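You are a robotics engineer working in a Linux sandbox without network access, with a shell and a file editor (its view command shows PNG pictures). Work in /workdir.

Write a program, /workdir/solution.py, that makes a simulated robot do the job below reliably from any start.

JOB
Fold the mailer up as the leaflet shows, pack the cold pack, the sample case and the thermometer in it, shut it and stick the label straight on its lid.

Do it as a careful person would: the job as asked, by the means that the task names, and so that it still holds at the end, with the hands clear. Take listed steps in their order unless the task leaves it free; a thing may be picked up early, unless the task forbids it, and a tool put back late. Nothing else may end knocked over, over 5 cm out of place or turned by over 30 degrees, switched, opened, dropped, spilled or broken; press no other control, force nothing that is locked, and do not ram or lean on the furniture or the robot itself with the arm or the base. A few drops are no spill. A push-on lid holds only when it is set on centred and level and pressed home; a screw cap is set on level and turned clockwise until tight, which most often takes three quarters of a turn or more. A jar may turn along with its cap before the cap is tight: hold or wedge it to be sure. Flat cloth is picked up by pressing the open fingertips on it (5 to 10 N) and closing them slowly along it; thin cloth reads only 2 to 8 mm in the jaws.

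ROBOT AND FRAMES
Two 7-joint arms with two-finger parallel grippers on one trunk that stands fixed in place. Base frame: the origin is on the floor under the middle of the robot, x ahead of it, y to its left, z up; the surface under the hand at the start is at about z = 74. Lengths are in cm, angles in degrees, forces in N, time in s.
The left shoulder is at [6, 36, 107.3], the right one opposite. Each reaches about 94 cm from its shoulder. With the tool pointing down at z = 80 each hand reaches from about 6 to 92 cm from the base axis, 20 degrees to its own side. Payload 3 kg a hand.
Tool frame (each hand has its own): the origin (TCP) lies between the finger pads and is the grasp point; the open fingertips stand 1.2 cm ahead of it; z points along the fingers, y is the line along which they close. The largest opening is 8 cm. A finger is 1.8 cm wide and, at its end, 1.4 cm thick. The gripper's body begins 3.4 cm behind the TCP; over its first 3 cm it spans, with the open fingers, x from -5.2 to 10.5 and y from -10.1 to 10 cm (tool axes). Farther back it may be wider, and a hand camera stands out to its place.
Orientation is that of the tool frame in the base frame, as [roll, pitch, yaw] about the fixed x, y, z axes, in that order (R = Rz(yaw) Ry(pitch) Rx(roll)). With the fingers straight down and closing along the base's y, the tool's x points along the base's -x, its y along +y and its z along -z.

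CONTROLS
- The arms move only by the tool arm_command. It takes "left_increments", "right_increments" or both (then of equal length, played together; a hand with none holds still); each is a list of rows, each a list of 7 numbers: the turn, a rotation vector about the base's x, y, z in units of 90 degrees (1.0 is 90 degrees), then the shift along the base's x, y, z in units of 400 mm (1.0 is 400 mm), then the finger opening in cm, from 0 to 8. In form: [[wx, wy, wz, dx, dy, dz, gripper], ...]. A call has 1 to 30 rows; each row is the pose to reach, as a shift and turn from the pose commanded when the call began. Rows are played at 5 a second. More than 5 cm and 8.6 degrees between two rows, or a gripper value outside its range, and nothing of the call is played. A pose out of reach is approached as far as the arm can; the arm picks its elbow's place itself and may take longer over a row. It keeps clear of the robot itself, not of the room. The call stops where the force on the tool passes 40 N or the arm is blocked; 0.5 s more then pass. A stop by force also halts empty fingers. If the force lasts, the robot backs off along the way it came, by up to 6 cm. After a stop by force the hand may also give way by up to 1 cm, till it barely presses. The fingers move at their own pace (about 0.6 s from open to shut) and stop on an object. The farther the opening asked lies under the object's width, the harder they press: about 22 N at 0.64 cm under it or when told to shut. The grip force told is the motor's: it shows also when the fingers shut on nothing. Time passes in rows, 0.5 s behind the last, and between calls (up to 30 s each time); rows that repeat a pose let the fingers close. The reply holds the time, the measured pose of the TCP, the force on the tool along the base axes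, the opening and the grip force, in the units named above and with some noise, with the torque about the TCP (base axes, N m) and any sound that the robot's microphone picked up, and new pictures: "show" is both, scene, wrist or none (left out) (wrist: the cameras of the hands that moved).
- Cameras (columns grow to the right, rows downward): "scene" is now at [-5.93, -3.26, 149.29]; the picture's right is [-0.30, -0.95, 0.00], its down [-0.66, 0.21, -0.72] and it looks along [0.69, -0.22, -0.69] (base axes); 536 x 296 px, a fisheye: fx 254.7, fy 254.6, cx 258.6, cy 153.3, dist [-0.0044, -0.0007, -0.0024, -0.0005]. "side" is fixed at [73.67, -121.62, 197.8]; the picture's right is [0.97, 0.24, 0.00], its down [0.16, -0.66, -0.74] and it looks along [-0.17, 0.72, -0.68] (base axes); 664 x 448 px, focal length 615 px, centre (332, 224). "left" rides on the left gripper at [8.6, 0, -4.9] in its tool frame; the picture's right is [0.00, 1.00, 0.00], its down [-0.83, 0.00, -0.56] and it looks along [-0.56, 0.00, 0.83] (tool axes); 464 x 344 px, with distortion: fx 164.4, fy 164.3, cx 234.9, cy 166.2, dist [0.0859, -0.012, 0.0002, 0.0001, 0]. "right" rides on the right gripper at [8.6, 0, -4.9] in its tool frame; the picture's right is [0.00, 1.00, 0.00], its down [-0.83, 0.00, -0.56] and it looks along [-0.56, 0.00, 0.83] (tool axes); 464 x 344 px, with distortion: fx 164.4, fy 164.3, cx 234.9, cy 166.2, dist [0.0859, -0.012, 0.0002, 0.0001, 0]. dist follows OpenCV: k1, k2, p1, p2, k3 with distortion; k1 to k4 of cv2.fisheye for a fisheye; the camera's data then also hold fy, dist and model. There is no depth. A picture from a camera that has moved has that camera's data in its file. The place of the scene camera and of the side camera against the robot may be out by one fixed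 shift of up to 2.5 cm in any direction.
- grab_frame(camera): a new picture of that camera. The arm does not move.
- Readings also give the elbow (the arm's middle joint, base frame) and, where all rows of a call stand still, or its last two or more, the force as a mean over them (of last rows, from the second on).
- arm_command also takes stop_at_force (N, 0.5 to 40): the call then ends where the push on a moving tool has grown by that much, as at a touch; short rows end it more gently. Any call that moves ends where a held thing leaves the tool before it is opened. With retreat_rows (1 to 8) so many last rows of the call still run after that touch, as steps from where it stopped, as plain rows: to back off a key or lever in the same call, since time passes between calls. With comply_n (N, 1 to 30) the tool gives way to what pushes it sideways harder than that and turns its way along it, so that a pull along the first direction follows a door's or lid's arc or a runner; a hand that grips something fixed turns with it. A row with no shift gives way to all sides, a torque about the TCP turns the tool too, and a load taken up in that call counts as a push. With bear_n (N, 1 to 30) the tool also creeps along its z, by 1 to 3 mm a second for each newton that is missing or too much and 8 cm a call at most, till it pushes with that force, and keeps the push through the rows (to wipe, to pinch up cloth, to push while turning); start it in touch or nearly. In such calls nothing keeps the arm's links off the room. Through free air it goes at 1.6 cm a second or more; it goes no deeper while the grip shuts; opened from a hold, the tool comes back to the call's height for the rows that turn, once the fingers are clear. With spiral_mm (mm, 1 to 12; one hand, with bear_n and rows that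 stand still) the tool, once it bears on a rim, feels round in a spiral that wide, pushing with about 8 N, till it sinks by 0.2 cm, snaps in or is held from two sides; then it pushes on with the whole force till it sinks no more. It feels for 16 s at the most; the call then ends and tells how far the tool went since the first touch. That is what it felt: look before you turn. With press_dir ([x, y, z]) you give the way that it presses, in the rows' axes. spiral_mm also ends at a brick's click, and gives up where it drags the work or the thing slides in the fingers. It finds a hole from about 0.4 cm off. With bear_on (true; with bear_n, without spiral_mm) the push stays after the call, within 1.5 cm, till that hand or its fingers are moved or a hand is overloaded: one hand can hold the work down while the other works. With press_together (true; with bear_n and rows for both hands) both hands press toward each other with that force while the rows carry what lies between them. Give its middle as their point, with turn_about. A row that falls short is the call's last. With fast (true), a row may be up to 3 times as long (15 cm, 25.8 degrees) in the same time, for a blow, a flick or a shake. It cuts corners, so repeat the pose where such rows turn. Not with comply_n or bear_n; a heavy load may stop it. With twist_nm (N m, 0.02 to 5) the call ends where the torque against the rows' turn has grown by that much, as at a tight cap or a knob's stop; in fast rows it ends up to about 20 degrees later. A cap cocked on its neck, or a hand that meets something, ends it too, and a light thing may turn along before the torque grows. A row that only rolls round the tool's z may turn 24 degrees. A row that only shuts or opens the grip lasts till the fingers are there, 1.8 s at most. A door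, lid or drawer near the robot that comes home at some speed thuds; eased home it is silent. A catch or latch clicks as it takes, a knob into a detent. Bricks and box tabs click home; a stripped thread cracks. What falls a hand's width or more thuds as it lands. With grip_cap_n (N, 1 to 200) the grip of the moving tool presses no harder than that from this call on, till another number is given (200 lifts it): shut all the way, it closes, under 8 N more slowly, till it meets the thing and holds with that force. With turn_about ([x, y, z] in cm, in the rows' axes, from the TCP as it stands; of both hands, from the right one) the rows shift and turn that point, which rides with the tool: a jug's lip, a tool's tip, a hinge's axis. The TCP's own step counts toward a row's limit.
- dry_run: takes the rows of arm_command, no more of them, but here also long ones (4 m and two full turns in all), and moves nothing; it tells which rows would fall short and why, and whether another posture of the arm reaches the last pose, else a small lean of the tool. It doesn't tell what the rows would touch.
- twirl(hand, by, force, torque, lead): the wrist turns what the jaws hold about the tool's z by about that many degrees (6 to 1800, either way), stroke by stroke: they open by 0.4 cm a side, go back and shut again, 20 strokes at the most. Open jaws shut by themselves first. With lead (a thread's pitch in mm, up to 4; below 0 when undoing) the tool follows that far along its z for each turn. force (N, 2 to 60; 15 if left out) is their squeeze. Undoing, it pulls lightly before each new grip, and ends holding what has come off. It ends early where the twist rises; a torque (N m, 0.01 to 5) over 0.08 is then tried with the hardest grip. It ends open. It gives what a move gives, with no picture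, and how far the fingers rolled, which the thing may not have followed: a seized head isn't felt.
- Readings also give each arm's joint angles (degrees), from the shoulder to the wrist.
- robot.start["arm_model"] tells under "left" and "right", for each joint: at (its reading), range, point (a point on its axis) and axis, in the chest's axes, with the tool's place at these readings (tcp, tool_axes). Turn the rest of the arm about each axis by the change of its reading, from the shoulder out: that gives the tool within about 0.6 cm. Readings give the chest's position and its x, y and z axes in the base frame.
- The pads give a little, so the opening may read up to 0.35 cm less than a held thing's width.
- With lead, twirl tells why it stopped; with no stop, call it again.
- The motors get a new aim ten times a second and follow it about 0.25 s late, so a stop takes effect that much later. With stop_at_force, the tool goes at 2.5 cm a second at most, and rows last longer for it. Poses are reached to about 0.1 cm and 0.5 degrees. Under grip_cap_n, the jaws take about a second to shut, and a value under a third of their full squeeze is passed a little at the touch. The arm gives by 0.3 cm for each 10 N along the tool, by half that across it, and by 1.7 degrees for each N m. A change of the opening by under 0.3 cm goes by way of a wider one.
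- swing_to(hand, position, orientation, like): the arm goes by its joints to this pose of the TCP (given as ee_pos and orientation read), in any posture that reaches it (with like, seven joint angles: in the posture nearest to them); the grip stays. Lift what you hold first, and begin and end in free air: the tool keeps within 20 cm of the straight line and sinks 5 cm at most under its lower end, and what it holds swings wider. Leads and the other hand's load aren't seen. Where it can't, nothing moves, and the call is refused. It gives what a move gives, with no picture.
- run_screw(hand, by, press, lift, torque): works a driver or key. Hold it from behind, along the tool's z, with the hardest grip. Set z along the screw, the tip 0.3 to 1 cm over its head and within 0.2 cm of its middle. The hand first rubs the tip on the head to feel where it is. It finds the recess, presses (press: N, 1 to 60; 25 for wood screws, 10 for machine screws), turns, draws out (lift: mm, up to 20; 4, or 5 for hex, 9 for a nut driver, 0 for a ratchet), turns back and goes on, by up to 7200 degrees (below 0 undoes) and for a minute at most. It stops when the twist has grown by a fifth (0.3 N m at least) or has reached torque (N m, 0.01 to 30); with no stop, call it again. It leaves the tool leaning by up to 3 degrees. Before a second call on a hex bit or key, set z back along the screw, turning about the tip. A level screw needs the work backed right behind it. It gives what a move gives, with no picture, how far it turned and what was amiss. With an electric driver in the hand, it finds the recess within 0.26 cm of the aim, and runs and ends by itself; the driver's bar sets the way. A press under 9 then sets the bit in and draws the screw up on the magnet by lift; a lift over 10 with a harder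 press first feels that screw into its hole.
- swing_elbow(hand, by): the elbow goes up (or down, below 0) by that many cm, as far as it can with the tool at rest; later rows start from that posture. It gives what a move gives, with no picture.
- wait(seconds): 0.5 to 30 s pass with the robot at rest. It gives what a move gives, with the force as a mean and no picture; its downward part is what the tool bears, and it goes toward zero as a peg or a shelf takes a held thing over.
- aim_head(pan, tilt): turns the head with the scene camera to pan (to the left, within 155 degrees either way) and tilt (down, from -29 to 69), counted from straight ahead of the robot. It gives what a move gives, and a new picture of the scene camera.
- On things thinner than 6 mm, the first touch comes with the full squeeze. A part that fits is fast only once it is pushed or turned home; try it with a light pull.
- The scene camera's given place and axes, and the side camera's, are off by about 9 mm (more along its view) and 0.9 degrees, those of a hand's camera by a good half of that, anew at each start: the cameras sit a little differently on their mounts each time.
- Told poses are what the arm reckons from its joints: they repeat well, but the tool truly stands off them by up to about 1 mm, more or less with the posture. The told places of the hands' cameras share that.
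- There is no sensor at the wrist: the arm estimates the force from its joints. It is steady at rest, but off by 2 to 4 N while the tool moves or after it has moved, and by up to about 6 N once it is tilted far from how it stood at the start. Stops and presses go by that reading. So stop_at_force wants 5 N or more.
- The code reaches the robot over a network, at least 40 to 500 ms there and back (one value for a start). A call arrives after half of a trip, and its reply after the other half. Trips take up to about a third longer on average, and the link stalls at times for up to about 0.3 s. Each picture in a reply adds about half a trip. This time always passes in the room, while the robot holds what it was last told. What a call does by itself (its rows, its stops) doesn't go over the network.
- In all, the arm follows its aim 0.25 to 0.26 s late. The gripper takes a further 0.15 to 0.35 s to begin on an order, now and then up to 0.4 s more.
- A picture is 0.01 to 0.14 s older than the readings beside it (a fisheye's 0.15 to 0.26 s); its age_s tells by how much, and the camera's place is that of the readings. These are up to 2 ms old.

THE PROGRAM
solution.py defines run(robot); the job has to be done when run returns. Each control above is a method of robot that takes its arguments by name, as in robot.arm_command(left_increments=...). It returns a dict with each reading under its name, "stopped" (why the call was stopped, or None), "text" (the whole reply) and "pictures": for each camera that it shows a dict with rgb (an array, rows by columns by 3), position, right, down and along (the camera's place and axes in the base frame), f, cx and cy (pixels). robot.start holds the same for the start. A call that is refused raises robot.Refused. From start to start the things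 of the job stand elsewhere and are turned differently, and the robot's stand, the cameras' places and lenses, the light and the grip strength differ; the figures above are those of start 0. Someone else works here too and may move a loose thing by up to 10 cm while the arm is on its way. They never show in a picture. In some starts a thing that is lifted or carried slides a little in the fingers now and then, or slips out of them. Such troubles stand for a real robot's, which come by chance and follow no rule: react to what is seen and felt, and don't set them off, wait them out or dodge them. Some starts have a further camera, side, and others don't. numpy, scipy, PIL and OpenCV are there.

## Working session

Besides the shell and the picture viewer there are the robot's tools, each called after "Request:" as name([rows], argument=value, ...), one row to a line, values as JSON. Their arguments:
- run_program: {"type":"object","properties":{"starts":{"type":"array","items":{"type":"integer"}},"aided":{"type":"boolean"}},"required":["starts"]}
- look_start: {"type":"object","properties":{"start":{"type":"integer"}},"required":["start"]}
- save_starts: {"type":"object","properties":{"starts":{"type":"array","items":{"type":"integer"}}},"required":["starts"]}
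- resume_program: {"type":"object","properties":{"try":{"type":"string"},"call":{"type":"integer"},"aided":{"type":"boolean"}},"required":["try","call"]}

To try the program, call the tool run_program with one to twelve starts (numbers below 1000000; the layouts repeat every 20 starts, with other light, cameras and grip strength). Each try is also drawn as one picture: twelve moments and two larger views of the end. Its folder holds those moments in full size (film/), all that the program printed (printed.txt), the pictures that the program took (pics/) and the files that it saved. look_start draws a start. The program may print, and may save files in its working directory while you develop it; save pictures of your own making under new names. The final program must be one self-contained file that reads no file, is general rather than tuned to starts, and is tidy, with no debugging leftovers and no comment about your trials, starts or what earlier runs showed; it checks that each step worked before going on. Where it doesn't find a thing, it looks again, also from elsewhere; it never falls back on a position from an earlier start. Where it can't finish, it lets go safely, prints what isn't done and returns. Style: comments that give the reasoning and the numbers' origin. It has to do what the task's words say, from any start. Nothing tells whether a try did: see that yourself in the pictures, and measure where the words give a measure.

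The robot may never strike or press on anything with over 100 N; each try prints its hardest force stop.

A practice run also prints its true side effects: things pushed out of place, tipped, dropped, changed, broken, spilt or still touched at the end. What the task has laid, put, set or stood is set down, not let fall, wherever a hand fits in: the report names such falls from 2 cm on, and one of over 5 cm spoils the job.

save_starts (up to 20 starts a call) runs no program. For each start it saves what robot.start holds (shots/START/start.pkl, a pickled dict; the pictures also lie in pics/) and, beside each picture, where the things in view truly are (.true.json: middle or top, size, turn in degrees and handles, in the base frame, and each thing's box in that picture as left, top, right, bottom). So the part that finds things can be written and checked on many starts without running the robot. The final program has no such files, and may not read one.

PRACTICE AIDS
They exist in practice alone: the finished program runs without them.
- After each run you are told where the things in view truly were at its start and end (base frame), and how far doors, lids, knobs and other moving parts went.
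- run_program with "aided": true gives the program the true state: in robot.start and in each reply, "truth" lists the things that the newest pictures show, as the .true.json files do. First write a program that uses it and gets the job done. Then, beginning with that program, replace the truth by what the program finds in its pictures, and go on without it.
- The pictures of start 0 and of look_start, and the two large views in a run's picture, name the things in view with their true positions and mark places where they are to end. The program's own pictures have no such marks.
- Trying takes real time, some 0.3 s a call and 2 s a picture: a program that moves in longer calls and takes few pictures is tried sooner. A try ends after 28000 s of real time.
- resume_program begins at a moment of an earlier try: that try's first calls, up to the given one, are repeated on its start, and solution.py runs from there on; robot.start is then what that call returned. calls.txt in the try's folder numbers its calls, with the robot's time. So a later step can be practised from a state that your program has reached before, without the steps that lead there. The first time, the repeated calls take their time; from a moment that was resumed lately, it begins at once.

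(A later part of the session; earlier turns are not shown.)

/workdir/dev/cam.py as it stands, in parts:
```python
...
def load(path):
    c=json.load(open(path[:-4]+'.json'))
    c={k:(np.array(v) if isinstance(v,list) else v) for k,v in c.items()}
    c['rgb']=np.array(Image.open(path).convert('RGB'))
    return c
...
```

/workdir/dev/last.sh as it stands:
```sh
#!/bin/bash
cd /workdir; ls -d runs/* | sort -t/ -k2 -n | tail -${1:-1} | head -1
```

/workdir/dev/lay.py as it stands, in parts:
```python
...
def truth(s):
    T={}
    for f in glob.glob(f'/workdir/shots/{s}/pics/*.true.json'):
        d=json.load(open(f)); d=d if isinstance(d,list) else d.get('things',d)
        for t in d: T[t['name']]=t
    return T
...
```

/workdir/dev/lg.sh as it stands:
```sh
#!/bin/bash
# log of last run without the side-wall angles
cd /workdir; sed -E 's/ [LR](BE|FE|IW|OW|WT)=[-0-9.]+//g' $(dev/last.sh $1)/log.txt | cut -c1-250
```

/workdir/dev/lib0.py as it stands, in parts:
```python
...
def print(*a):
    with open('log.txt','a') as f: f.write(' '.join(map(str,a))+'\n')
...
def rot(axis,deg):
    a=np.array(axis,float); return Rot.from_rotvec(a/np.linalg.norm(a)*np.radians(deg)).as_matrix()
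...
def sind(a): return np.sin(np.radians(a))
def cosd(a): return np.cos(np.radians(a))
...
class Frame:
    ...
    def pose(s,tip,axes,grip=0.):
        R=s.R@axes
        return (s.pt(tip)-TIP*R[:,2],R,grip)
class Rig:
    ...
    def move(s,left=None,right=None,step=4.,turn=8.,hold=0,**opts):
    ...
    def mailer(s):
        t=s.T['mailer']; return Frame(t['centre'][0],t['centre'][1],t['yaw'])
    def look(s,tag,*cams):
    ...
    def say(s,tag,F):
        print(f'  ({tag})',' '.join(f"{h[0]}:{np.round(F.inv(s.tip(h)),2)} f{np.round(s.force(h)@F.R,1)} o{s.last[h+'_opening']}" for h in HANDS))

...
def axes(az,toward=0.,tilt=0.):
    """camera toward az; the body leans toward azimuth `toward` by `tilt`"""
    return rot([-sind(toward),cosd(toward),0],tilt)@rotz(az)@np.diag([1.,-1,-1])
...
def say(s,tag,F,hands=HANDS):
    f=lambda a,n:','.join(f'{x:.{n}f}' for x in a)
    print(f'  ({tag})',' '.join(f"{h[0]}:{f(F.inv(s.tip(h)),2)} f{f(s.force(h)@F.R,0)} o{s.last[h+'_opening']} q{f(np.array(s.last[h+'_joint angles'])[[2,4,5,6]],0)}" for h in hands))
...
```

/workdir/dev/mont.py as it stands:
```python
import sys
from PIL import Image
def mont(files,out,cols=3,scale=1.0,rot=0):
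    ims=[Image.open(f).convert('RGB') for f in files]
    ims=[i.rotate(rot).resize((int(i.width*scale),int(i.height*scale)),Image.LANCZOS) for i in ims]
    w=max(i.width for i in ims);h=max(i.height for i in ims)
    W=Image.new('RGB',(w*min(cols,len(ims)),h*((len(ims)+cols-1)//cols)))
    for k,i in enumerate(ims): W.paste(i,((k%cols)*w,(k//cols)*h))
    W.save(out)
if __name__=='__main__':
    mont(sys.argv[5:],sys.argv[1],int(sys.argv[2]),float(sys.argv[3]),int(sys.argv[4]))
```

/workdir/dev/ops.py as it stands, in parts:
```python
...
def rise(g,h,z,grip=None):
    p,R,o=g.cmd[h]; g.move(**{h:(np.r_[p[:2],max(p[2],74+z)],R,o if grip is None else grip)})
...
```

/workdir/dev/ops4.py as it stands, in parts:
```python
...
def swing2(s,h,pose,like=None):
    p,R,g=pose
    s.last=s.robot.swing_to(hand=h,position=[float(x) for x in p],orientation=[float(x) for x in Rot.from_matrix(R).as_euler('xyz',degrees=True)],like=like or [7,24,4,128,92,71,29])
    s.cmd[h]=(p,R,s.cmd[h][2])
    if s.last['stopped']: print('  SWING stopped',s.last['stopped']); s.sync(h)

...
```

Request:
resume_program(try="035_start14", call=314, aided=true)

```text
start 14: the program ran to its end; ended at 523 s after 126 calls; force stops 0; side effects: none; picture: runs/041_start14/film.png
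truly, at the start (base frame, cm): mailer middle [47.9, 1.3, 74.1], turned -91.0 degrees; cold pack middle [53.4, 35.4, 74.9], turned -168.0 degrees; mailer inside top [48.3, 1.3, 74.3], turned -91.0 degrees; sample case middle [60.3, 22.5, 75.0], turned -105.0 degrees; thermometer middle [62.5, 43.3, 74.8], turned 110.0 degrees; label middle [47.3, -37.3, 81.5], turned -74.0 degrees; mailer left inner wall middle [48.4, 21.7, 74.1], turned to 0.0 degrees (shut 90.0, open 0.0); mailer right back ear middle [57.0, -11.8, 74.1], turned to 0.0 degrees (shut 90.0, open 0.0); mailer left wall top middle [48.3, 18.3, 74.1], turned to 0.0 degrees (shut 90.0, open 0.0); mailer right outer wall middle [47.5, -12.2, 74.1], turned to 0.0 degrees (shut 90.0, open 0.0); mailer right wall top middle [47.4, -15.7, 74.1], turned to 0.0 degrees (shut 90.0, open 0.0); mailer right lid wing middle [66.7, -10.7, 74.1], turned to 0.0 degrees (shut 90.0, open 0.0); mailer right inner wall middle [47.4, -19.1, 74.1], turned to 0.0 degrees (shut 90.0, open 0.0); mailer back wall middle [57.4, 1.1, 74.1], turned to -0.0 degrees (shut 90.0, open 0.0); mailer left outer wall middle [48.2, 14.8, 74.1], turned to 0.0 degrees (shut 90.0, open 0.0); mailer lid middle [66.8, 0.8, 74.1], turned to -0.0 degrees (shut 90.0, open 0.0)
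truly, at the end (base frame, cm): mailer middle [49.1, -4.6, 74.1], turned -95.0 degrees; cold pack middle [53.4, 35.5, 74.9], turned -168.0 degrees; sample case middle [64.4, 22.6, 75.0], turned -92.0 degrees; thermometer middle [62.5, 43.3, 74.8], turned 110.0 degrees; label middle [47.3, -37.3, 81.5], turned -74.0 degrees; mailer lid middle [49.1, -4.6, 80.3], turned to 90.1 degrees (shut 90.0, open 0.0); mailer tuck flap middle [43.0, -4.0, 77.3], turned to 89.2 degrees (shut 90.0, open 0.0); mailer front wall middle [42.4, -4.0, 77.3], turned to 84.0 degrees (shut 90.0, open 0.0); mailer left wall top middle [50.1, 5.4, 80.5], turned to 82.2 degrees (shut 90.0, open 0.0); mailer right wall top middle [48.2, -14.6, 80.5], turned to 80.2 degrees (shut 90.0, open 0.0); mailer left inner wall middle [50.0, 5.0, 77.4], turned to 97.0 degrees (shut 90.0, open 0.0); mailer right front ear middle [44.3, -14.2, 77.5], turned to 89.6 degrees (shut 90.0, open 0.0); mailer back wall middle [55.4, -5.2, 77.3], turned to 91.2 degrees (shut 90.0, open 0.0); mailer right inner wall middle [48.2, -14.2, 77.5], turned to 99.0 degrees (shut 90.0, open 0.0); mailer left outer wall middle [50.1, 5.7, 77.3], turned to 89.6 degrees (shut 90.0, open 0.0); mailer right outer wall middle [48.1, -14.9, 77.3], turned to 89.6 degrees (shut 90.0, open 0.0)
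truly, parts that move: mailer left inner wall turns from 90 (shut) to 0 (open) degrees: 0 at the start, 0 to 98.1 on the way, 97 at the end; mailer right back ear turns from 90 (shut) to 0 (open) degrees: 0 at the start, 0 to 90 on the way, 89.6 at the end; mailer left wall top turns from 90 (shut) to 0 (open) degrees: 0 at the start, 0 to 82.5 on the way, 82.2 at the end; mailer right outer wall turns from 90 (shut) to 0 (open) degrees: 0 at the start, 0 to 90.4 on the way, 89.6 at the end; mailer right wall top turns from 90 (shut) to 0 (open) degrees: 0 at the start, 0 to 80.3 on the way, 80.2 at the end; mailer right lid wing turns from 90 (shut) to 0 (open) degrees: 0 at the start, -1 to 168.2 on the way, 89.4 at the end; mailer right inner wall turns from 90 (shut) to 0 (open) degrees: 0 at the start, 0 to 100.2 on the way, 99 at the end; mailer back wall turns from 90 (shut) to 0 (open) degrees: -0 at the start, -0 to 91.2 on the way, 91.2 at the end
```

```bash
cd /workdir; dev/lg.sh | sed -E 's/ FW=[-0-9.]+//'
```

```text
[start] t=370.8 M [49.0, -4.2, 74.2] -90.0 0 LLW=-0.6
  (pinch) l:-10.02,-3.63,4.36 f-1,1,-0 o0.92 q-9,-18,9,56 r:19.89,0.03,15.42 f-4,-0,-0 o7.99 q-18,78,84,23
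  (shut) l:-10.02,-3.62,4.37 f-2,1,-1 o0.92 q-8,-18,9,56 r:6.42,6.43,13.16 f-2,0,-0 o0.92 q-8,92,77,28
[wing] t=397.0 M [49.1, -4.2, 74.3] -89.0 1 L=-1.3 RLW=160.3
[rest] t=400.6 M [49.0, -4.3, 74.1] -90.0 0 RLW=89.8
  (pinch) l:-10.01,-3.60,4.37 f0,2,0 o0.92 q-8,-18,9,55 r:5.00,6.62,20.49 f0,-1,0 o0.26 q2,-1,47,-61
  ((92, 15)) l:-9.98,-3.56,4.37 f1,1,-1 o0.92 q-8,-18,9,56 r:4.98,6.60,20.46 f-1,-2,1 o0.26 q1,-12,31,-52
[tuck] t=412.7 M [49.1, -4.2, 74.2] -90.0 0 LLW=-0.6 RLW=89.5 TF=12.6
  ((98, 35)) l:-9.98,-3.58,4.37 f2,1,-1 o0.92 q-8,-18,9,56 r:4.95,7.47,20.31 f-3,-2,3 o0.26 q-5,-40,17,-27
[tuck] t=414.9 M [49.1, -4.2, 74.2] -90.0 0 LLW=-0.6 L=-1.3 RLW=89.5 TF=30.7
  ((105, 55)) l:-9.99,-3.58,4.38 f2,3,-1 o0.92 q-8,-18,9,55 r:4.92,8.71,19.88 f-5,-5,6 o0.26 q-19,-83,13,14
[tuck] t=417.1 M [49.1, -4.2, 74.2] -90.0 0 LLW=-0.6 L=-5.6 RLW=89.5 TF=50.6
  ((112, 72)) l:-9.99,-3.57,4.39 f1,2,-0 o0.92 q-8,-18,9,55 r:4.95,9.99,19.25 f-6,-5,8 o0.26 q-19,-111,18,43
[tuck] t=419.1 M [49.1, -4.2, 74.2] -90.0 0 BW=84.0 L=-12.5 RLW=89.5 TF=68.0
[rest] t=424.1 M [49.0, -4.2, 74.2] -90.0 0 BW=84.0 LLW=-0.6 RLW=89.5 TF=32.5
  (pinch) l:-19.91,0.07,15.51 f-3,1,-1 o7.99 q-22,88,80,24 r:10.00,-3.64,4.28 f-1,-1,-0 o0.92 q-12,-18,3,47
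  (shut) l:-6.37,6.45,13.26 f-6,3,2 o1.06 q-13,102,76,30 r:10.00,-3.66,4.27 f2,-2,0 o0.92 q-12,-18,2,47
[wing] t=449.8 M [49.1, -4.2, 74.3] -91.0 1 LLW=164.8 RLW=89.5
[rest] t=453.4 M [49.0, -4.2, 74.2] -90.0 0 LLW=90.8 RLW=89.5
[free] t=462.6 M [49.0, -4.2, 74.1] -90.0 0 BW=88.6 LLW=90.8 L=-1.4 RLW=89.5 TF=32.4
  ((95, 38)) l:-0.01,5.13,23.85 f-0,0,2 o0.0 q-1,0,56,-50 r:27.02,4.00,15.91 f-1,0,1 o0.0 q-35,3,36,-146
[shut] t=472.5 M [49.0, -4.2, 74.2] -90.0 0 BW=88.6 LLW=90.8 L=-1.4 RLW=89.5 TF=34.1
  ((93, 52)) l:-0.00,3.40,22.92 f-0,1,3 o0.0 q-1,0,53,-49 r:27.02,3.99,15.91 f-1,0,1 o0.0 q-35,3,36,-146
[shut] t=474.7 M [49.1, -4.2, 74.2] -90.0 0 BW=88.6 LLW=90.8 L=1.0 RLW=89.5 TF=47.3
  ((90, 68)) l:-0.03,1.69,21.41 f-3,1,6 o0.0 q-0,0,50,-48 r:27.01,3.99,15.92 f-0,1,0 o0.0 q-35,3,36,-146
[shut] t=476.9 M [49.1, -4.2, 74.1] -90.0 0 BW=88.6 LLW=90.8 L=4.1 RLW=89.5 TF=62.9
  ((87, 86)) l:-0.01,0.56,19.23 f-1,0,4 o0.0 q0,-0,47,-47 r:27.01,3.99,15.91 f-1,0,0 o0.0 q-35,3,36,-146
[shut] t=479.1 M [49.1, -4.2, 74.1] -90.0 0 BW=88.6 LLW=90.8 L=6.9 RLW=89.5 TF=82.7
  ((82, 97)) l:0.00,-0.40,18.11 f-2,-0,4 o0.0 q1,2,42,-49 r:27.02,3.99,15.91 f-0,0,1 o0.0 q-35,3,36,-146
[shut] t=481.1 M [49.1, -4.3, 74.1] -90.0 0 BW=88.6 LLW=90.8 L=11.5 RLW=89.5 TF=91.9
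  ((72, 106)) l:0.00,-2.00,16.49 f1,2,5 o0.0 q6,15,25,-60 r:27.02,3.99,15.91 f-1,0,1 o0.0 q-35,3,36,-146
[shut] t=483.3 M [49.3, -4.3, 74.1] -90.0 0 BW=88.7 LLW=90.7 L=22.0 RLW=89.4 TF=100.6
  ((62, 110)) l:0.02,-3.46,14.76 f-2,-0,4 o0.0 q13,28,14,-72 r:27.01,3.99,15.92 f-1,-1,0 o0.0 q-35,3,36,-146
[shut] t=485.4 M [49.8, -4.4, 74.1] -90.0 0 LLW=90.7 L=33.4 RLW=89.4 TF=100.2
  (stop) l:-0.13,-3.61,14.62 f-2,-3,2 o0.0 q13,28,14,-72 r:0.11,8.11,3.47 f1,9,13 o7.99 q43,-12,34,-149
[stop] t=492.7 M [49.3, -4.3, 74.1] -96.0 0 BW=91.2 L=32.6 RLW=89.4 TF=107.8
  ((48, 112)) l:-0.14,-5.12,12.24 f-5,-2,3 o0.0 q12,32,4,-75 r:-0.01,7.76,3.09 f0,2,6 o7.99 q43,-13,32,-149
[shut] t=495.1 M [49.2, -4.4, 74.1] -96.0 0 BW=91.2 L=45.8 RLW=89.4 TF=110.3
  ((36, 112)) l:-0.03,-6.00,10.00 f-0,-2,3 o0.0 q15,34,-4,-76 r:-0.00,7.72,2.91 f-0,2,1 o7.99 q43,-13,31,-149
[shut] t=497.5 M [49.3, -4.5, 74.1] -96.0 0 BW=91.2 L=56.9 RLW=89.4 TF=110.1
  ((27, 112)) l:-0.07,-6.48,8.13 f-2,-2,3 o0.0 q18,33,-8,-77 r:0.01,7.72,2.90 f0,2,1 o7.99 q43,-13,31,-149
[shut] t=499.7 M [49.3, -4.5, 74.1] -95.0 0 BW=91.2 L=66.1 RLW=89.4 TF=109.2
  ((22, 109)) l:-0.03,-6.78,7.15 f-0,-4,1 o0.0 q20,33,-10,-77 r:0.02,7.73,2.90 f1,2,1 o7.99 q43,-13,31,-149
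[shut] t=501.5 M [49.3, -4.6, 74.1] -95.0 0 BW=91.2 L=70.8 RLW=89.4 TF=105.4
  ((19, 105)) l:-0.03,-7.04,6.46 f-2,-2,1 o0.0 q20,33,-11,-77 r:0.01,7.72,2.90 f0,3,1 o7.99 q43,-13,31,-149
[shut] t=503.2 M [49.3, -4.6, 74.1] -95.0 0 BW=91.2 L=74.1 RLW=89.4 TF=101.0
[let] t=505.2 M [49.1, -4.6, 74.1] -95.0 0 BW=91.2 L=66.8 RLW=89.4 TF=97.8
  (20) l:-0.00,-3.07,11.23 f-0,2,3 o0.0 q-6,29,9,-71
[press] t=511.5 M [49.1, -4.6, 74.2] -95.0 0 BW=91.2 L=67.5 RLW=89.4 TF=97.8
  (10) l:-0.05,-3.59,9.09 f-2,1,1 o0.0 q-2,31,7,-73
[press] t=514.0 M [49.1, -4.6, 74.2] -95.0 0 BW=91.2 LLW=90.6 L=78.7 RLW=89.4 TF=96.1
  (4) l:-0.05,-3.73,7.89 f-2,2,2 o0.0 q-0,32,5,-74
[press] t=516.2 M [49.1, -4.6, 74.1] -95.0 0 BW=91.2 LLW=90.6 L=84.8 RLW=89.4 TF=93.0
  (0) l:-0.07,-3.76,7.13 f-1,-0,2 o0.0 q1,33,4,-75
[press] t=518.2 M [49.1, -4.6, 74.1] -95.0 0 BW=91.2 L=88.6 RLW=89.4 TF=90.4
  (-1) l:-0.08,-3.78,6.82 f-2,-0,2 o0.0 q1,33,4,-75
[press] t=519.8 M [49.1, -4.6, 74.1] -95.0 0 BW=91.2 L=90.1 RLW=89.4 TF=89.2
[done] t=521.6 M [49.1, -4.6, 74.1] -95.0 0 BW=91.2 L=90.1 TF=89.2
[end] t=521.6 M [49.1, -4.6, 74.1] -95.0 0 BW=91.2 L=90.1 TF=89.2
```

View /workdir/runs/041_start14/film.png

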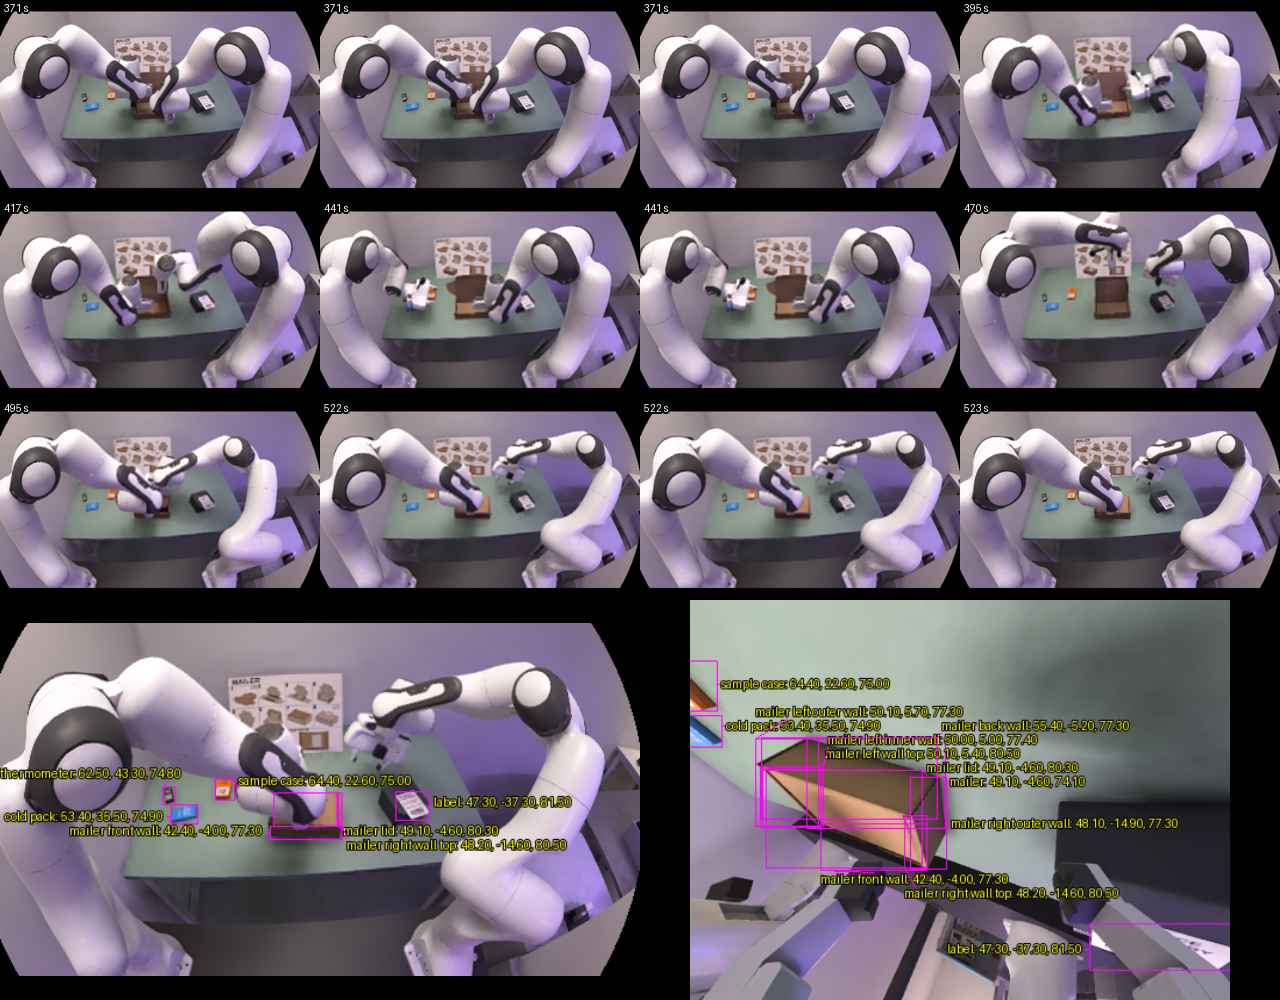

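```bash
cd /workdir
tail -3 runs/041_start14/calls.txt; ls runs/003_start7/pics | grep -E "01[89]|02[0-2]"; python3 - <<'EOF'
import json,glob
for f in glob.glob('/workdir/shots/14/pics/*side*.true.json')+glob.glob('/workdir/shots/14/pics/*scene*.true.json'):
    d=json.load(open(f))
    for t in (d if isinstance(d,list) else d.get('things',d)):
        if 'label' in t['name'] or 'goal' in t['name']: print(t)
EOF
python3 dev/mont.py pics/m.png 2 2 0 runs/003_start7/pics/018_right.png runs/003_start7/pics/020_right.png
```

```text
438 522.5 s grab_frame
439 522.8 s grab_frame
440 523.2 s grab_frame
018_right.json
018_right.png
020_right.json
020_right.png
021_right.json
021_right.png
{'name': 'label', 'centre': [47.3, -37.3, 81.5], 'size': [7.0, 9.5, 0.0], 'yaw': -74.0, 'tilt': 0, 'foot_top_z': [81.4, 81.6], 'box': [346, 360, 437, 435]}
{'name': 'label', 'centre': [47.3, -37.3, 81.5], 'size': [7.0, 9.5, 0.0], 'yaw': -74.0, 'tilt': 0, 'foot_top_z': [81.4, 81.6], 'box': [331, 141, 359, 165]}
```

View /workdir/pics/m.png

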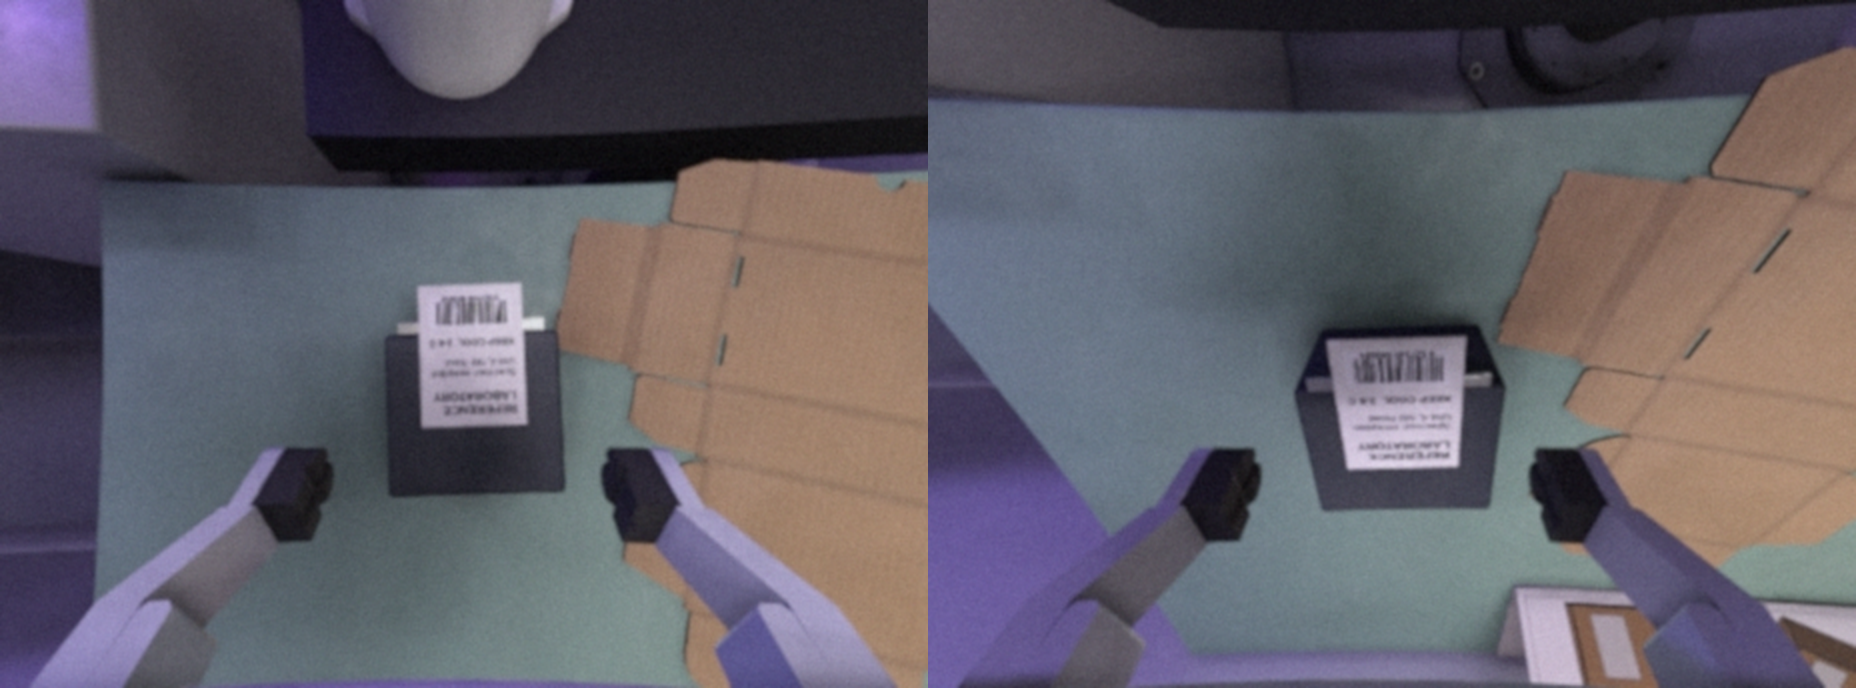

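```bash
cd /workdir/dev; cat arm.py; cat lay.py | head -30; cat t4.py | head -30
```

```text
import numpy as np, pickle
from scipy.spatial.transform import Rotation as Rot
from scipy.optimize import least_squares
AM=pickle.load(open('/workdir/shots/18/start.pkl','rb'))['arm_model']
CH=np.array([0,0,107.3])
def _R(a,t):
    K=np.array([[0,-a[2],a[1]],[a[2],0,-a[0]],[-a[1],a[0],0]]); return np.eye(3)+np.sin(t)*K+(1-np.cos(t))*K@K
def fk(h,q):
    m=AM[h]; R=np.eye(3); t=CH.copy(); pts=[]
    for i in range(7):
        p=np.array(m['point'][i]); pts.append(R@p+t)
        Ri=_R(m['axis'][i],np.radians(q[i]-m['at'][i])); t=t+R@(p-Ri@p); R=R@Ri
    return R@m['tcp']+t,R@np.array(m['tool_axes']).T,np.array(pts)
HOME={'left':[25,0,0,125,0,55,25],'right':[25,0,0,125,0,55,25]}
def ik(h,pose,q0=None):
    rg=np.array(AM[h]['range']); q0=np.clip(np.array(HOME[h] if q0 is None else q0,float),rg[:,0]+.1,rg[:,1]-.1)
    def f(q):
        p,R,_=fk(h,q); return np.r_[p-pose[0],Rot.from_matrix(R@pose[1].T).as_rotvec(degrees=True)*.2,(q-q0)*.001,q[2]*.001]
    r=least_squares(f,q0,bounds=(rg[:,0],rg[:,1]),max_nfev=60)
    return r.x,np.linalg.norm(r.fun[:6])
def best(h,pose):
    o=[ik(h,pose,[25,10,0,110,0,55,a]) for a in(-170,-80,10,100)]
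    return min(o,key=lambda x:round(x[1],1)*1000+abs(x[0][2])+abs(x[0][4])*.3)
def margin(h,q):
    rg=np.array(AM[h]['range']); m=np.minimum(q-rg[:,0],rg[:,1]-q); m[3]=min(m[3],q[3]-27); return m.min(),int(m.argmin())+1
import json,glob,numpy as np,cv2
import model as M
def truth(s):
    T={}
    for f in glob.glob(f'/workdir/shots/{s}/pics/*.true.json'):
        d=json.load(open(f)); d=d if isinstance(d,list) else d.get('things',d)
        for t in d: T[t['name']]=t
    return T
if __name__=='__main__':
    import cam
    ims=[]
    for s in range(20):
        f=sorted(glob.glob(f'/workdir/shots/{s}/pics/*scene.png'))[0]
        im=cam.ortho(cam.load(f),(0,0),-90,(-56,60),(10,95),74,.4)[:,:,::-1].copy()
        im=np.clip(im*(130/im.mean()),0,255).astype('u1')
        px=lambda P:np.round(np.c_[(56-P[:,1])/.4,(95-P[:,0])/.4]).astype('i4')
        T=truth(s)
        for n,t in T.items():
            if n in('cold pack','sample case','thermometer','label','mailer'):
                a=np.radians(t['yaw']); R=np.array([[np.cos(a),-np.sin(a)],[np.sin(a),np.cos(a)]]); c=np.array(t['centre'][:2])
                polys=[np.array(p[3]) for p in M.PAN.values()] if n=='mailer' else [np.array([(-1,-1),(1,-1),(1,1),(-1,1)])*np.array(t['size'][:2])/2]
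                for p in polys: cv2.polylines(im,[px(p@R.T+c)],True,(0,255,255) if n=='mailer' else (0,0,255))
        cv2.putText(im,str(s),(5,20),0,.7,(255,255,255),2); ims.append(im)
    cv2.imwrite('/workdir/pics/lay.png',np.vstack([np.hstack(ims[i:i+5]) for i in range(0,20,5)]))
import sys; sys.path.insert(0,'/workdir/dev')
import builtins
for f in('lib0','ops','ops2','ops3','ops4'): exec(open(f'/workdir/dev/{f}.py').read())
print=builtins.print
import model as M, arm
F0=Frame(0,0,0,0); F=Frame(49,0,-90)
BOX=dict(FW=90,BW=88,LOW=90,LWT=80,LIW=100,LFE=90,LBE=90,ROW=90,RWT=80,RIW=100,RFE=90,RBE=90)
if __name__=='__main__':
    print(np.array(arm.AM['right']['range']).round())
    for w in (0,15,30,50,70,90,110,130,155):
        print(w,M.fmt(M.clear(wing_pose(lid_frame(F0),'right',w),{**BOX,'RLW':w,'L':np.interp(w,[0,15,90],[0,9,0])},.4)))
    for h in HANDS:
      s=SG(h)
      for up in (1,-1):
        for r in (0,50,100):
            q,e=arm.best(h,F.pose([8*s,6,16],rot([1,0,0],r)@axes(90+90*s*up,90-90*s,76))); print(h,up,r,q.round(),round(e,2),arm.fk(h,q)[2][4:].round().tolist())
```

```bash
cd /workdir/dev; cat > t6.py <<'EOF'
from t4 import *
from lay import truth
print(np.array(arm.AM['right']['range']).round().tolist())
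for s in range(20):
    T=truth(s)
    if 'label' not in T: print(s,'none'); continue
    t=T['label']; L=Frame(*t['centre'][:2],t['yaw'],81.5)
    o=f"{s} {t['centre'][:2]} {t['yaw']} "
    for lean in (15,35,55):
      for az in (0,):
        ps=L.pose([0,-3.2,0],axes(az,-90,lean))
        r=[arm.ik('right',ps,q) for q in([0,0,0,140,0,10,-90],[30,20,-40,140,-90,40,0],[-30,20,40,140,90,40,-180],[0,0,0,140,160,40,100])]
        q,e=min(r,key=lambda x:round(x[1],1)*1000+abs(x[0][2])+abs(x[0][4])*.3)
        o+=f"| {lean}: {e:.1f} {q.round().astype(int).tolist()}"
    print(o.replace(', ',','))
EOF
python3 t6.py
```

```text
[[-164.0, 164.0], [-99.0, 99.0], [-164.0, 164.0], [6.0, 174.0], [-164.0, 164.0], [-33.0, 179.0], [-209.0, 119.0]]
0 [50.3,-37.3] -69.0 | 15: 0.0 [-11,10,16,155,62,2,-168]| 35: 0.0 [-3,9,1,150,134,18,116]| 55: 0.0 [-8,10,-4,159,142,46,99]
1 [51.1,-34.4] -114.0 | 15: 0.0 [11,11,-15,154,-58,3,-11]| 35: 0.0 [-10,10,12,150,-126,21,59]| 55: 0.0 [2,11,10,157,-137,47,78]
2 [60.2,-29.9] -124.0 | 15: 0.0 [10,19,-3,138,-38,14,-12]| 35: 0.0 [10,20,-1,135,-95,23,43]| 55: 0.0 [32,22,-14,137,-111,40,69]
3 [35.3,-35.4] -125.0 | 15: 0.0 [-4,-5,-4,173,-96,7,32]| 35: 0.0 [-25,-9,36,174,-120,23,74]| 55: 0.0 [126,33,-83,174,-108,23,101]
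4 [57.4,-38.0] -80.0 | 15: 0.0 [-19,16,14,149,1,0,-106]| 35: 0.0 [-23,25,12,155,-15,-33,-98]| 55: 0.0 [-4,16,-2,148,159,39,98]
5 [60.8,-24.7] -81.0 | 15: 0.0 [13,20,-1,141,-3,4,-84]| 35: 0.0 [13,26,1,149,6,-30,-92]| 55: 0.0 [-67,56,65,142,-164,45,25]
6 [63.7,-34.1] -110.0 | 15: 0.0 [20,23,-16,137,-4,8,-60]| 35: 0.0 [36,31,-22,142,30,-22,-81]| 55: 0.0 [17,23,-9,135,-141,34,77]
7 [35.0,-34.9] -88.0 | 15: 0.0 [56,1,-47,161,164,-3,113]| 35: 0.7 [57,-18,-74,174,-164,20,50]| 55: 0.7 [17,-80,-162,174,164,20,-50]
8 [60.2,-28.3] -61.0 | 15: 0.0 [13,19,-2,140,39,8,-146]| 35: 0.0 [-17,28,10,146,-37,-27,-90]| 55: 0.0 [1,19,1,141,144,38,104]
9 [49.9,-40.9] -92.0 | 15: 0.0 [-16,9,7,163,-7,-7,-90]| 35: 0.0 [19,11,-23,149,164,14,107]| 55: 0.7 [65,22,-65,161,164,47,119]
10 [48.1,-34.9] -103.0 | 15: 0.0 [38,11,-20,159,63,-5,-121]| 35: 0.0 [14,7,-12,153,-152,16,76]| 55: 0.0 [-1,7,10,164,-155,47,84]
11 [31.8,-35.0] -129.0 | 15: 0.0 [-65,-17,63,174,-106,-6,54]| 35: 0.0 [124,39,-56,167,148,-3,-128]| 55: 0.0 [-50,-59,137,159,164,-12,-124]
12 [61.5,-30.8] -80.0 | 15: 0.0 [0,20,5,142,-1,3,-95]| 35: 0.0 [-1,26,3,149,-7,-30,-91]| 55: 0.0 [82,54,-64,143,163,46,-209]
13 [47.6,-39.2] -97.0 | 15: 0.0 [1,7,-3,167,6,-9,-91]| 35: 0.0 [-57,11,47,154,-164,16,67]| 55: 1.1 [-83,21,71,165,-164,48,60]
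14 [47.3,-37.3] -74.0 | 15: 0.0 [-2,8,11,157,79,1,-177]| 35: 0.0 [-2,6,0,155,145,18,109]| 55: 0.0 [-7,6,-4,164,149,47,96]
15 [47.5,-34.5] -84.0 | 15: 0.0 [-6,7,4,167,-9,-9,-88]| 35: 0.0 [47,9,-40,154,164,16,109]| 55: 0.9 [64,12,-60,165,164,48,108]
16 [32.4,-32.3] -129.0 | 15: 0.0 [12,5,35,172,99,-18,-103]| 35: 0.0 [-49,-33,80,174,-104,0,85]| 55: 0.0 [-51,-58,135,155,164,-16,-127]
17 [53.7,-39.0] -79.0 | 15: 0.0 [0,13,4,151,53,1,-151]| 35: 0.0 [-3,13,1,143,146,13,112]| 55: 0.0 [-6,12,-3,154,155,42,98]
18 [60.3,-27.2] -114.0 | 15: 0.0 [8,20,0,138,-40,13,-19]| 35: 0.0 [22,32,9,133,77,-33,-119]| 55: 0.0 [30,21,-12,138,-123,38,72]
19 [62.3,-24.2] -95.0 | 15: 0.0 [25,22,-12,138,-6,7,-64]| 35: 0.0 [11,24,-2,127,-127,9,49]| 55: 0.0 [21,22,-5,136,-150,34,79]
```

View /workdir/pics/lay.png

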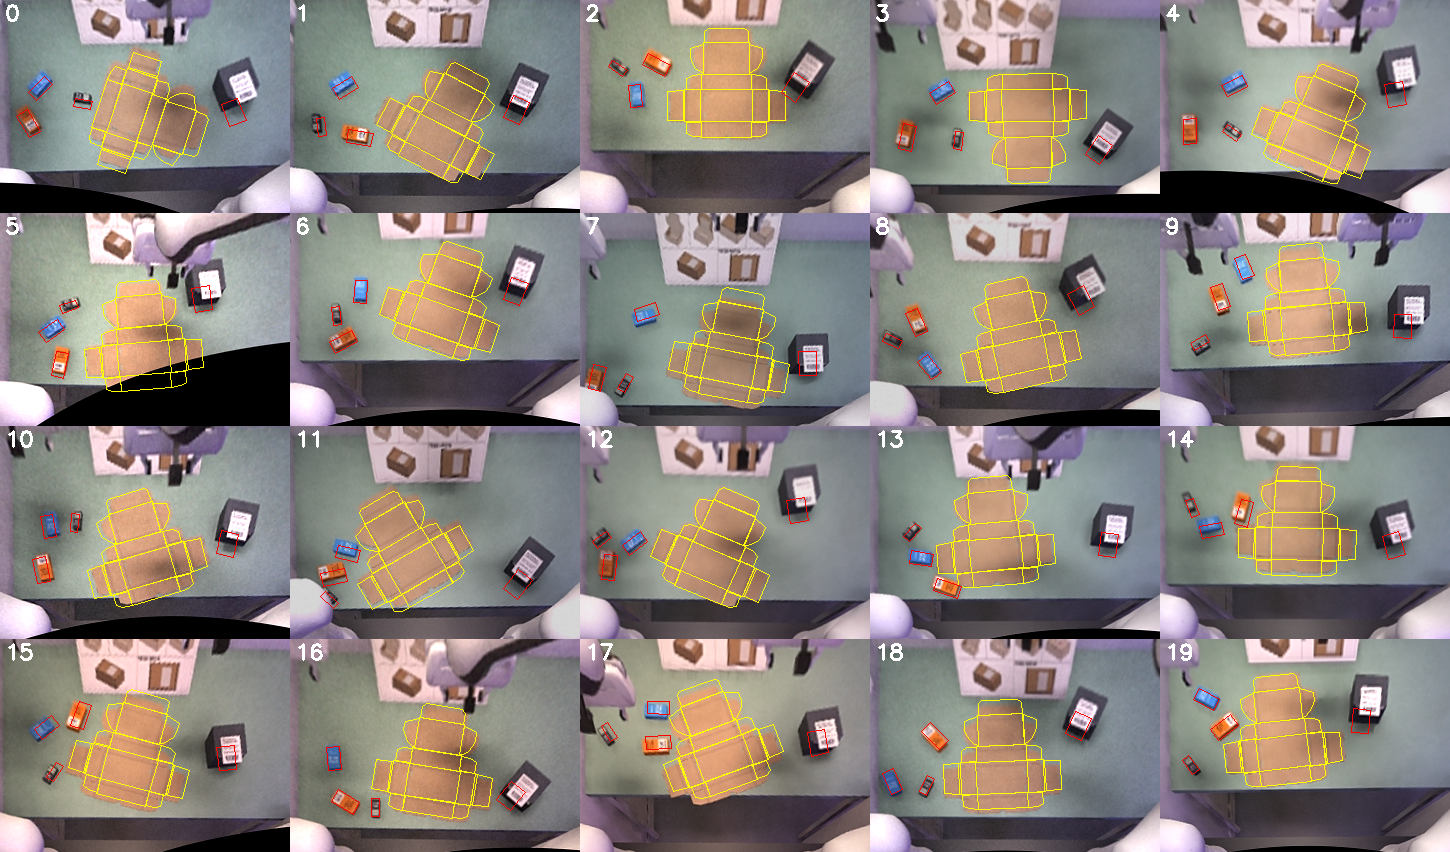

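```bash
cd /workdir/dev; cat > ops6.py <<'EOF'
from scipy.optimize import least_squares
def fk(m,q):
    R=np.eye(3); t=np.array([0,0,107.3]); pts=[]
    for i in range(7):
        p=np.array(m['point'][i]); pts.append(R@p+t)
        Ri=rot(m['axis'][i],q[i]-m['at'][i]); t=t+R@(p-Ri@p); R=R@Ri
    return R@m['tcp']+t,R@np.array(m['tool_axes']).T,np.array(pts)
def ik(m,pose,q0):
    rg=np.array(m['range']); q0=np.clip(np.array(q0,float),rg[:,0]+.1,rg[:,1]-.1)
    def f(q):
        p,R,_=fk(m,q); return np.r_[p-pose[0],Rot.from_matrix(R@pose[1].T).as_rotvec(degrees=True)*.2,(q-q0)*.001,q[2]*.001]
    r=least_squares(f,q0,bounds=(rg[:,0],rg[:,1]),max_nfev=60)
    return r.x,np.linalg.norm(r.fun[:6])
def swing3(g,h,pose):
    m=AM[h]
    q,e=min([ik(m,pose,[25,10,0,110,0,55,a]) for a in(-170,-80,10,100)],key=lambda x:round(x[1],1)*1000+abs(x[0][2])+abs(x[0][4])*.3)
    print('  swing',h,q.round(),round(e,2)); swing2(g,h,pose,[float(x) for x in q])
def lab_axes(a,psi):
    return rot([1,0,0],90-a)@axes(180 if psi>0 else 0,0,psi)
def lab(g,tag,*cams):
    g.T.pop('label',None); g.look(tag,*cams); t=g.T.get('label'); print('   label',t and {k:v for k,v in t.items() if k not in('name','box')})
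EOF
python3 - <<'EOF'
import pickle
AM=pickle.load(open('/workdir/shots/14/start.pkl','rb'))['arm_model']
import numpy as np
open('/workdir/dev/am.py','w').write('AM='+repr({h:{k:np.array(v).tolist() for k,v in AM[h].items()} for h in('left','right')})+'\n')
EOF
cat > e20.py <<'EOF'
def run(robot):
    g=Rig(robot); lab(g,'start','scene','side'); F=g.mailer(); t=g.T['label']
    L=Frame(*t['centre'][:2],t['yaw'],81.5)
    rise(g,'right',24); rise(g,'left',20)
    a,psi=42,45; A=lab_axes(a,psi); d=np.array([0,-cosd(a),sind(a)])
    P=lambda r,o,dv=0,dz=0,A=A:L.pose(np.array([0,-2.35+dv,dz])+r*d,A,o)
    swing3(g,'right',P(6,5,0,6))
    swing3(g,'left',L.pose([-15,-3,1],axes(0,180,80),8)); g.move(left=g.cmd['left'][:2]+(8,))
    g.move(right=[P(4,5),P(1.2,5)],step=1); g.say('at',L,['right']); lab(g,'at','right','left')
    g.move(right=P(1.2,2.5),hold=3); lab(g,'half','right','left')
    g.move(right=P(1.2,0),hold=3); g.say('shut',L,['right']); lab(g,'shut','right','left')
    for dv,dz in((0,1),(.3,2),(.8,4),(1,7)):
        g.move(right=P(1.2,0,dv,dz),step=.3); g.say(dz,L,['right']); lab(g,'peel','right','left')
    g.move(right=P(1.2,0,1,10)); lab(g,'free','right','left','side')
EOF
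./mk.sh lib0.py am.py ops.py ops2.py ops3.py ops4.py ops5.py ops6.py e20.py
```

```text
(no output)
```

Request:
resume_program(try="041_start14", call=440, aided=true)

```text
start 14: the program ran to its end; ended at 558 s after 32 calls; force stops 0; side effects: send label is still touched; picture: runs/042_start14/film.png
truly, at the start (base frame, cm): mailer middle [47.9, 1.3, 74.1], turned -91.0 degrees; cold pack middle [53.4, 35.4, 74.9], turned -168.0 degrees; mailer inside top [48.3, 1.3, 74.3], turned -91.0 degrees; sample case middle [60.3, 22.5, 75.0], turned -105.0 degrees; thermometer middle [62.5, 43.3, 74.8], turned 110.0 degrees; label middle [47.3, -37.3, 81.5], turned -74.0 degrees; mailer left inner wall middle [48.4, 21.7, 74.1], turned to 0.0 degrees (shut 90.0, open 0.0); mailer right back ear middle [57.0, -11.8, 74.1], turned to 0.0 degrees (shut 90.0, open 0.0); mailer left wall top middle [48.3, 18.3, 74.1], turned to 0.0 degrees (shut 90.0, open 0.0); mailer right outer wall middle [47.5, -12.2, 74.1], turned to 0.0 degrees (shut 90.0, open 0.0); mailer right wall top middle [47.4, -15.7, 74.1], turned to 0.0 degrees (shut 90.0, open 0.0); mailer right lid wing middle [66.7, -10.7, 74.1], turned to 0.0 degrees (shut 90.0, open 0.0); mailer right inner wall middle [47.4, -19.1, 74.1], turned to 0.0 degrees (shut 90.0, open 0.0); mailer back wall middle [57.4, 1.1, 74.1], turned to -0.0 degrees (shut 90.0, open 0.0); mailer left outer wall middle [48.2, 14.8, 74.1], turned to 0.0 degrees (shut 90.0, open 0.0); mailer lid middle [66.8, 0.8, 74.1], turned to -0.0 degrees (shut 90.0, open 0.0)
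truly, at the end (base frame, cm): mailer middle [49.1, -4.6, 74.1], turned -95.0 degrees; cold pack middle [53.4, 35.5, 74.9], turned -168.0 degrees; sample case middle [64.4, 22.6, 75.0], turned -92.0 degrees; thermometer middle [62.5, 43.3, 74.8], turned 110.0 degrees; label middle [47.6, -37.2, 89.3], turned -74.0 degrees; mailer right wall top middle [48.2, -14.6, 80.5], turned to 80.2 degrees (shut 90.0, open 0.0); mailer right outer wall middle [48.1, -14.9, 77.3], turned to 89.6 degrees (shut 90.0, open 0.0); label feeder middle [50.7, -36.3, 77.7], turned -74.0 degrees; mailer front wall middle [42.4, -4.0, 77.3], turned to 84.0 degrees (shut 90.0, open 0.0); mailer lid middle [49.1, -4.6, 80.3], turned to 90.1 degrees (shut 90.0, open 0.0); mailer back wall middle [55.4, -5.2, 77.3], turned to 91.2 degrees (shut 90.0, open 0.0); mailer left front ear middle [46.2, 5.7, 77.5], turned to 89.9 degrees (shut 90.0, open 0.0); mailer left wall top middle [50.1, 5.4, 80.5], turned to 82.2 degrees (shut 90.0, open 0.0); mailer left inner wall middle [50.0, 5.0, 77.4], turned to 97.0 degrees (shut 90.0, open 0.0)
truly, parts that move: mailer left inner wall turns from 90 (shut) to 0 (open) degrees: 0 at the start, 0 to 98.1 on the way, 97 at the end; mailer right back ear turns from 90 (shut) to 0 (open) degrees: 0 at the start, 0 to 90 on the way, 89.6 at the end; mailer left wall top turns from 90 (shut) to 0 (open) degrees: 0 at the start, 0 to 82.5 on the way, 82.2 at the end; mailer right outer wall turns from 90 (shut) to 0 (open) degrees: 0 at the start, 0 to 90.4 on the way, 89.6 at the end; mailer right wall top turns from 90 (shut) to 0 (open) degrees: 0 at the start, 0 to 80.3 on the way, 80.2 at the end; mailer right lid wing turns from 90 (shut) to 0 (open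) degrees: 0 at the start, -1 to 168.2 on the way, 89.4 at the end; mailer right inner wall turns from 90 (shut) to 0 (open) degrees: 0 at the start, 0 to 100.2 on the way, 99 at the end; mailer back wall turns from 90 (shut) to 0 (open) degrees: -0 at the start, -0 to 91.2 on the way, 91.2 at the end
```

```bash
cd /workdir; dev/lg.sh | sed -E 's/ (FW|BW|[LR]LW)=[-0-9.]+//g'; d=$(dev/last.sh); cat $d/printed.txt | tail -5; python3 dev/mont.py pics/m.png 4 1 0 $d/v*_right.png $d/v*_left.png
```

```text
[start] t=523.2 M [49.1, -4.6, 74.1] -95.0 0 L=90.1 TF=89.2
   label {'centre': [47.3, -37.3, 81.5], 'size': [7.0, 9.5, 0.0], 'yaw': -74.0, 'tilt': 0, 'foot_top_z': [81.4, 81.6]}
  swing right [-13.  -5. -20. 158.  66.  69. -29.] 0.0
  swing left [ 51.  39.   4. 117. 158.  57.   6.] 0.0
  (at) r:-0.00,-3.23,0.78 f-4,-1,-0 o5.02 q-16,79,69,-42
[at] t=539.6 M [49.1, -4.6, 74.1] -95.0 0 L=90.1 TF=89.2
   label {'centre': [47.3, -37.3, 81.5], 'size': [7.0, 9.5, 0.0], 'yaw': -74.0, 'tilt': 0, 'foot_top_z': [81.4, 81.6]}
[half] t=542.2 M [49.1, -4.6, 74.1] -95.0 0 L=90.1 TF=89.2
   label {'centre': [47.3, -37.3, 81.7], 'size': [7.0, 9.5, 0.0], 'yaw': -74.0, 'tilt': 0, 'foot_top_z': [81.5, 81.8]}
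  (shut) r:0.03,-3.16,1.44 f-5,-3,20 o0.1 q-16,79,69,-43
[shut] t=544.8 M [49.1, -4.6, 74.1] -95.0 0 L=90.1 TF=89.2
   label {'centre': [47.9, -37.2, 82.5], 'size': [7.0, 9.5, 0.0], 'yaw': -74.0, 'tilt': 0, 'foot_top_z': [81.5, 83.5]}
  (1) r:0.04,-3.26,1.80 f-4,1,-1 o0.03 q-16,78,68,-41
[peel] t=547.0 M [49.1, -4.6, 74.1] -95.0 0 L=90.1 TF=89.2
   label {'centre': [47.7, -37.3, 82.7], 'size': [7.0, 9.5, 0.0], 'yaw': -74.0, 'tilt': 3, 'foot_top_z': [81.5, 83.9]}
  (2) r:0.01,-2.94,2.77 f-5,0,-1 o0.03 q-16,77,68,-39
[peel] t=549.1 M [49.1, -4.6, 74.1] -95.0 0 L=90.1 TF=89.2
   label {'centre': [47.9, -37.1, 83.2], 'size': [7.0, 9.5, 0.0], 'yaw': -74.0, 'tilt': 21, 'foot_top_z': [81.5, 84.8]}
  (4) r:0.02,-2.41,4.77 f-4,1,-0 o0.03 q-16,76,68,-36
[peel] t=552.0 M [49.1, -4.6, 74.1] -95.0 0 L=90.1 TF=89.2
   label {'centre': [48.2, -37.1, 84.2], 'size': [7.0, 9.5, 0.0], 'yaw': -74.0, 'tilt': 34, 'foot_top_z': [81.5, 86.8]}
  (7) r:0.01,-2.28,7.72 f-4,1,-3 o0.03 q-16,73,68,-32
[peel] t=555.6 M None None None L=90.1 TF=89.2
   label {'centre': [47.6, -37.2, 86.3], 'size': [7.0, 9.5, 0.0], 'yaw': -74.0, 'tilt': 49, 'foot_top_z': [82.8, 89.8]}
[free] t=557.2 M [49.1, -4.6, 74.1] -95.0 0 L=90.1 TF=89.2
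   label {'centre': [47.6, -37.2, 89.3], 'size': [7.0, 9.5, 0.0], 'yaw': -74.0, 'tilt': 48, 'foot_top_z': [85.8, 92.8]}
```

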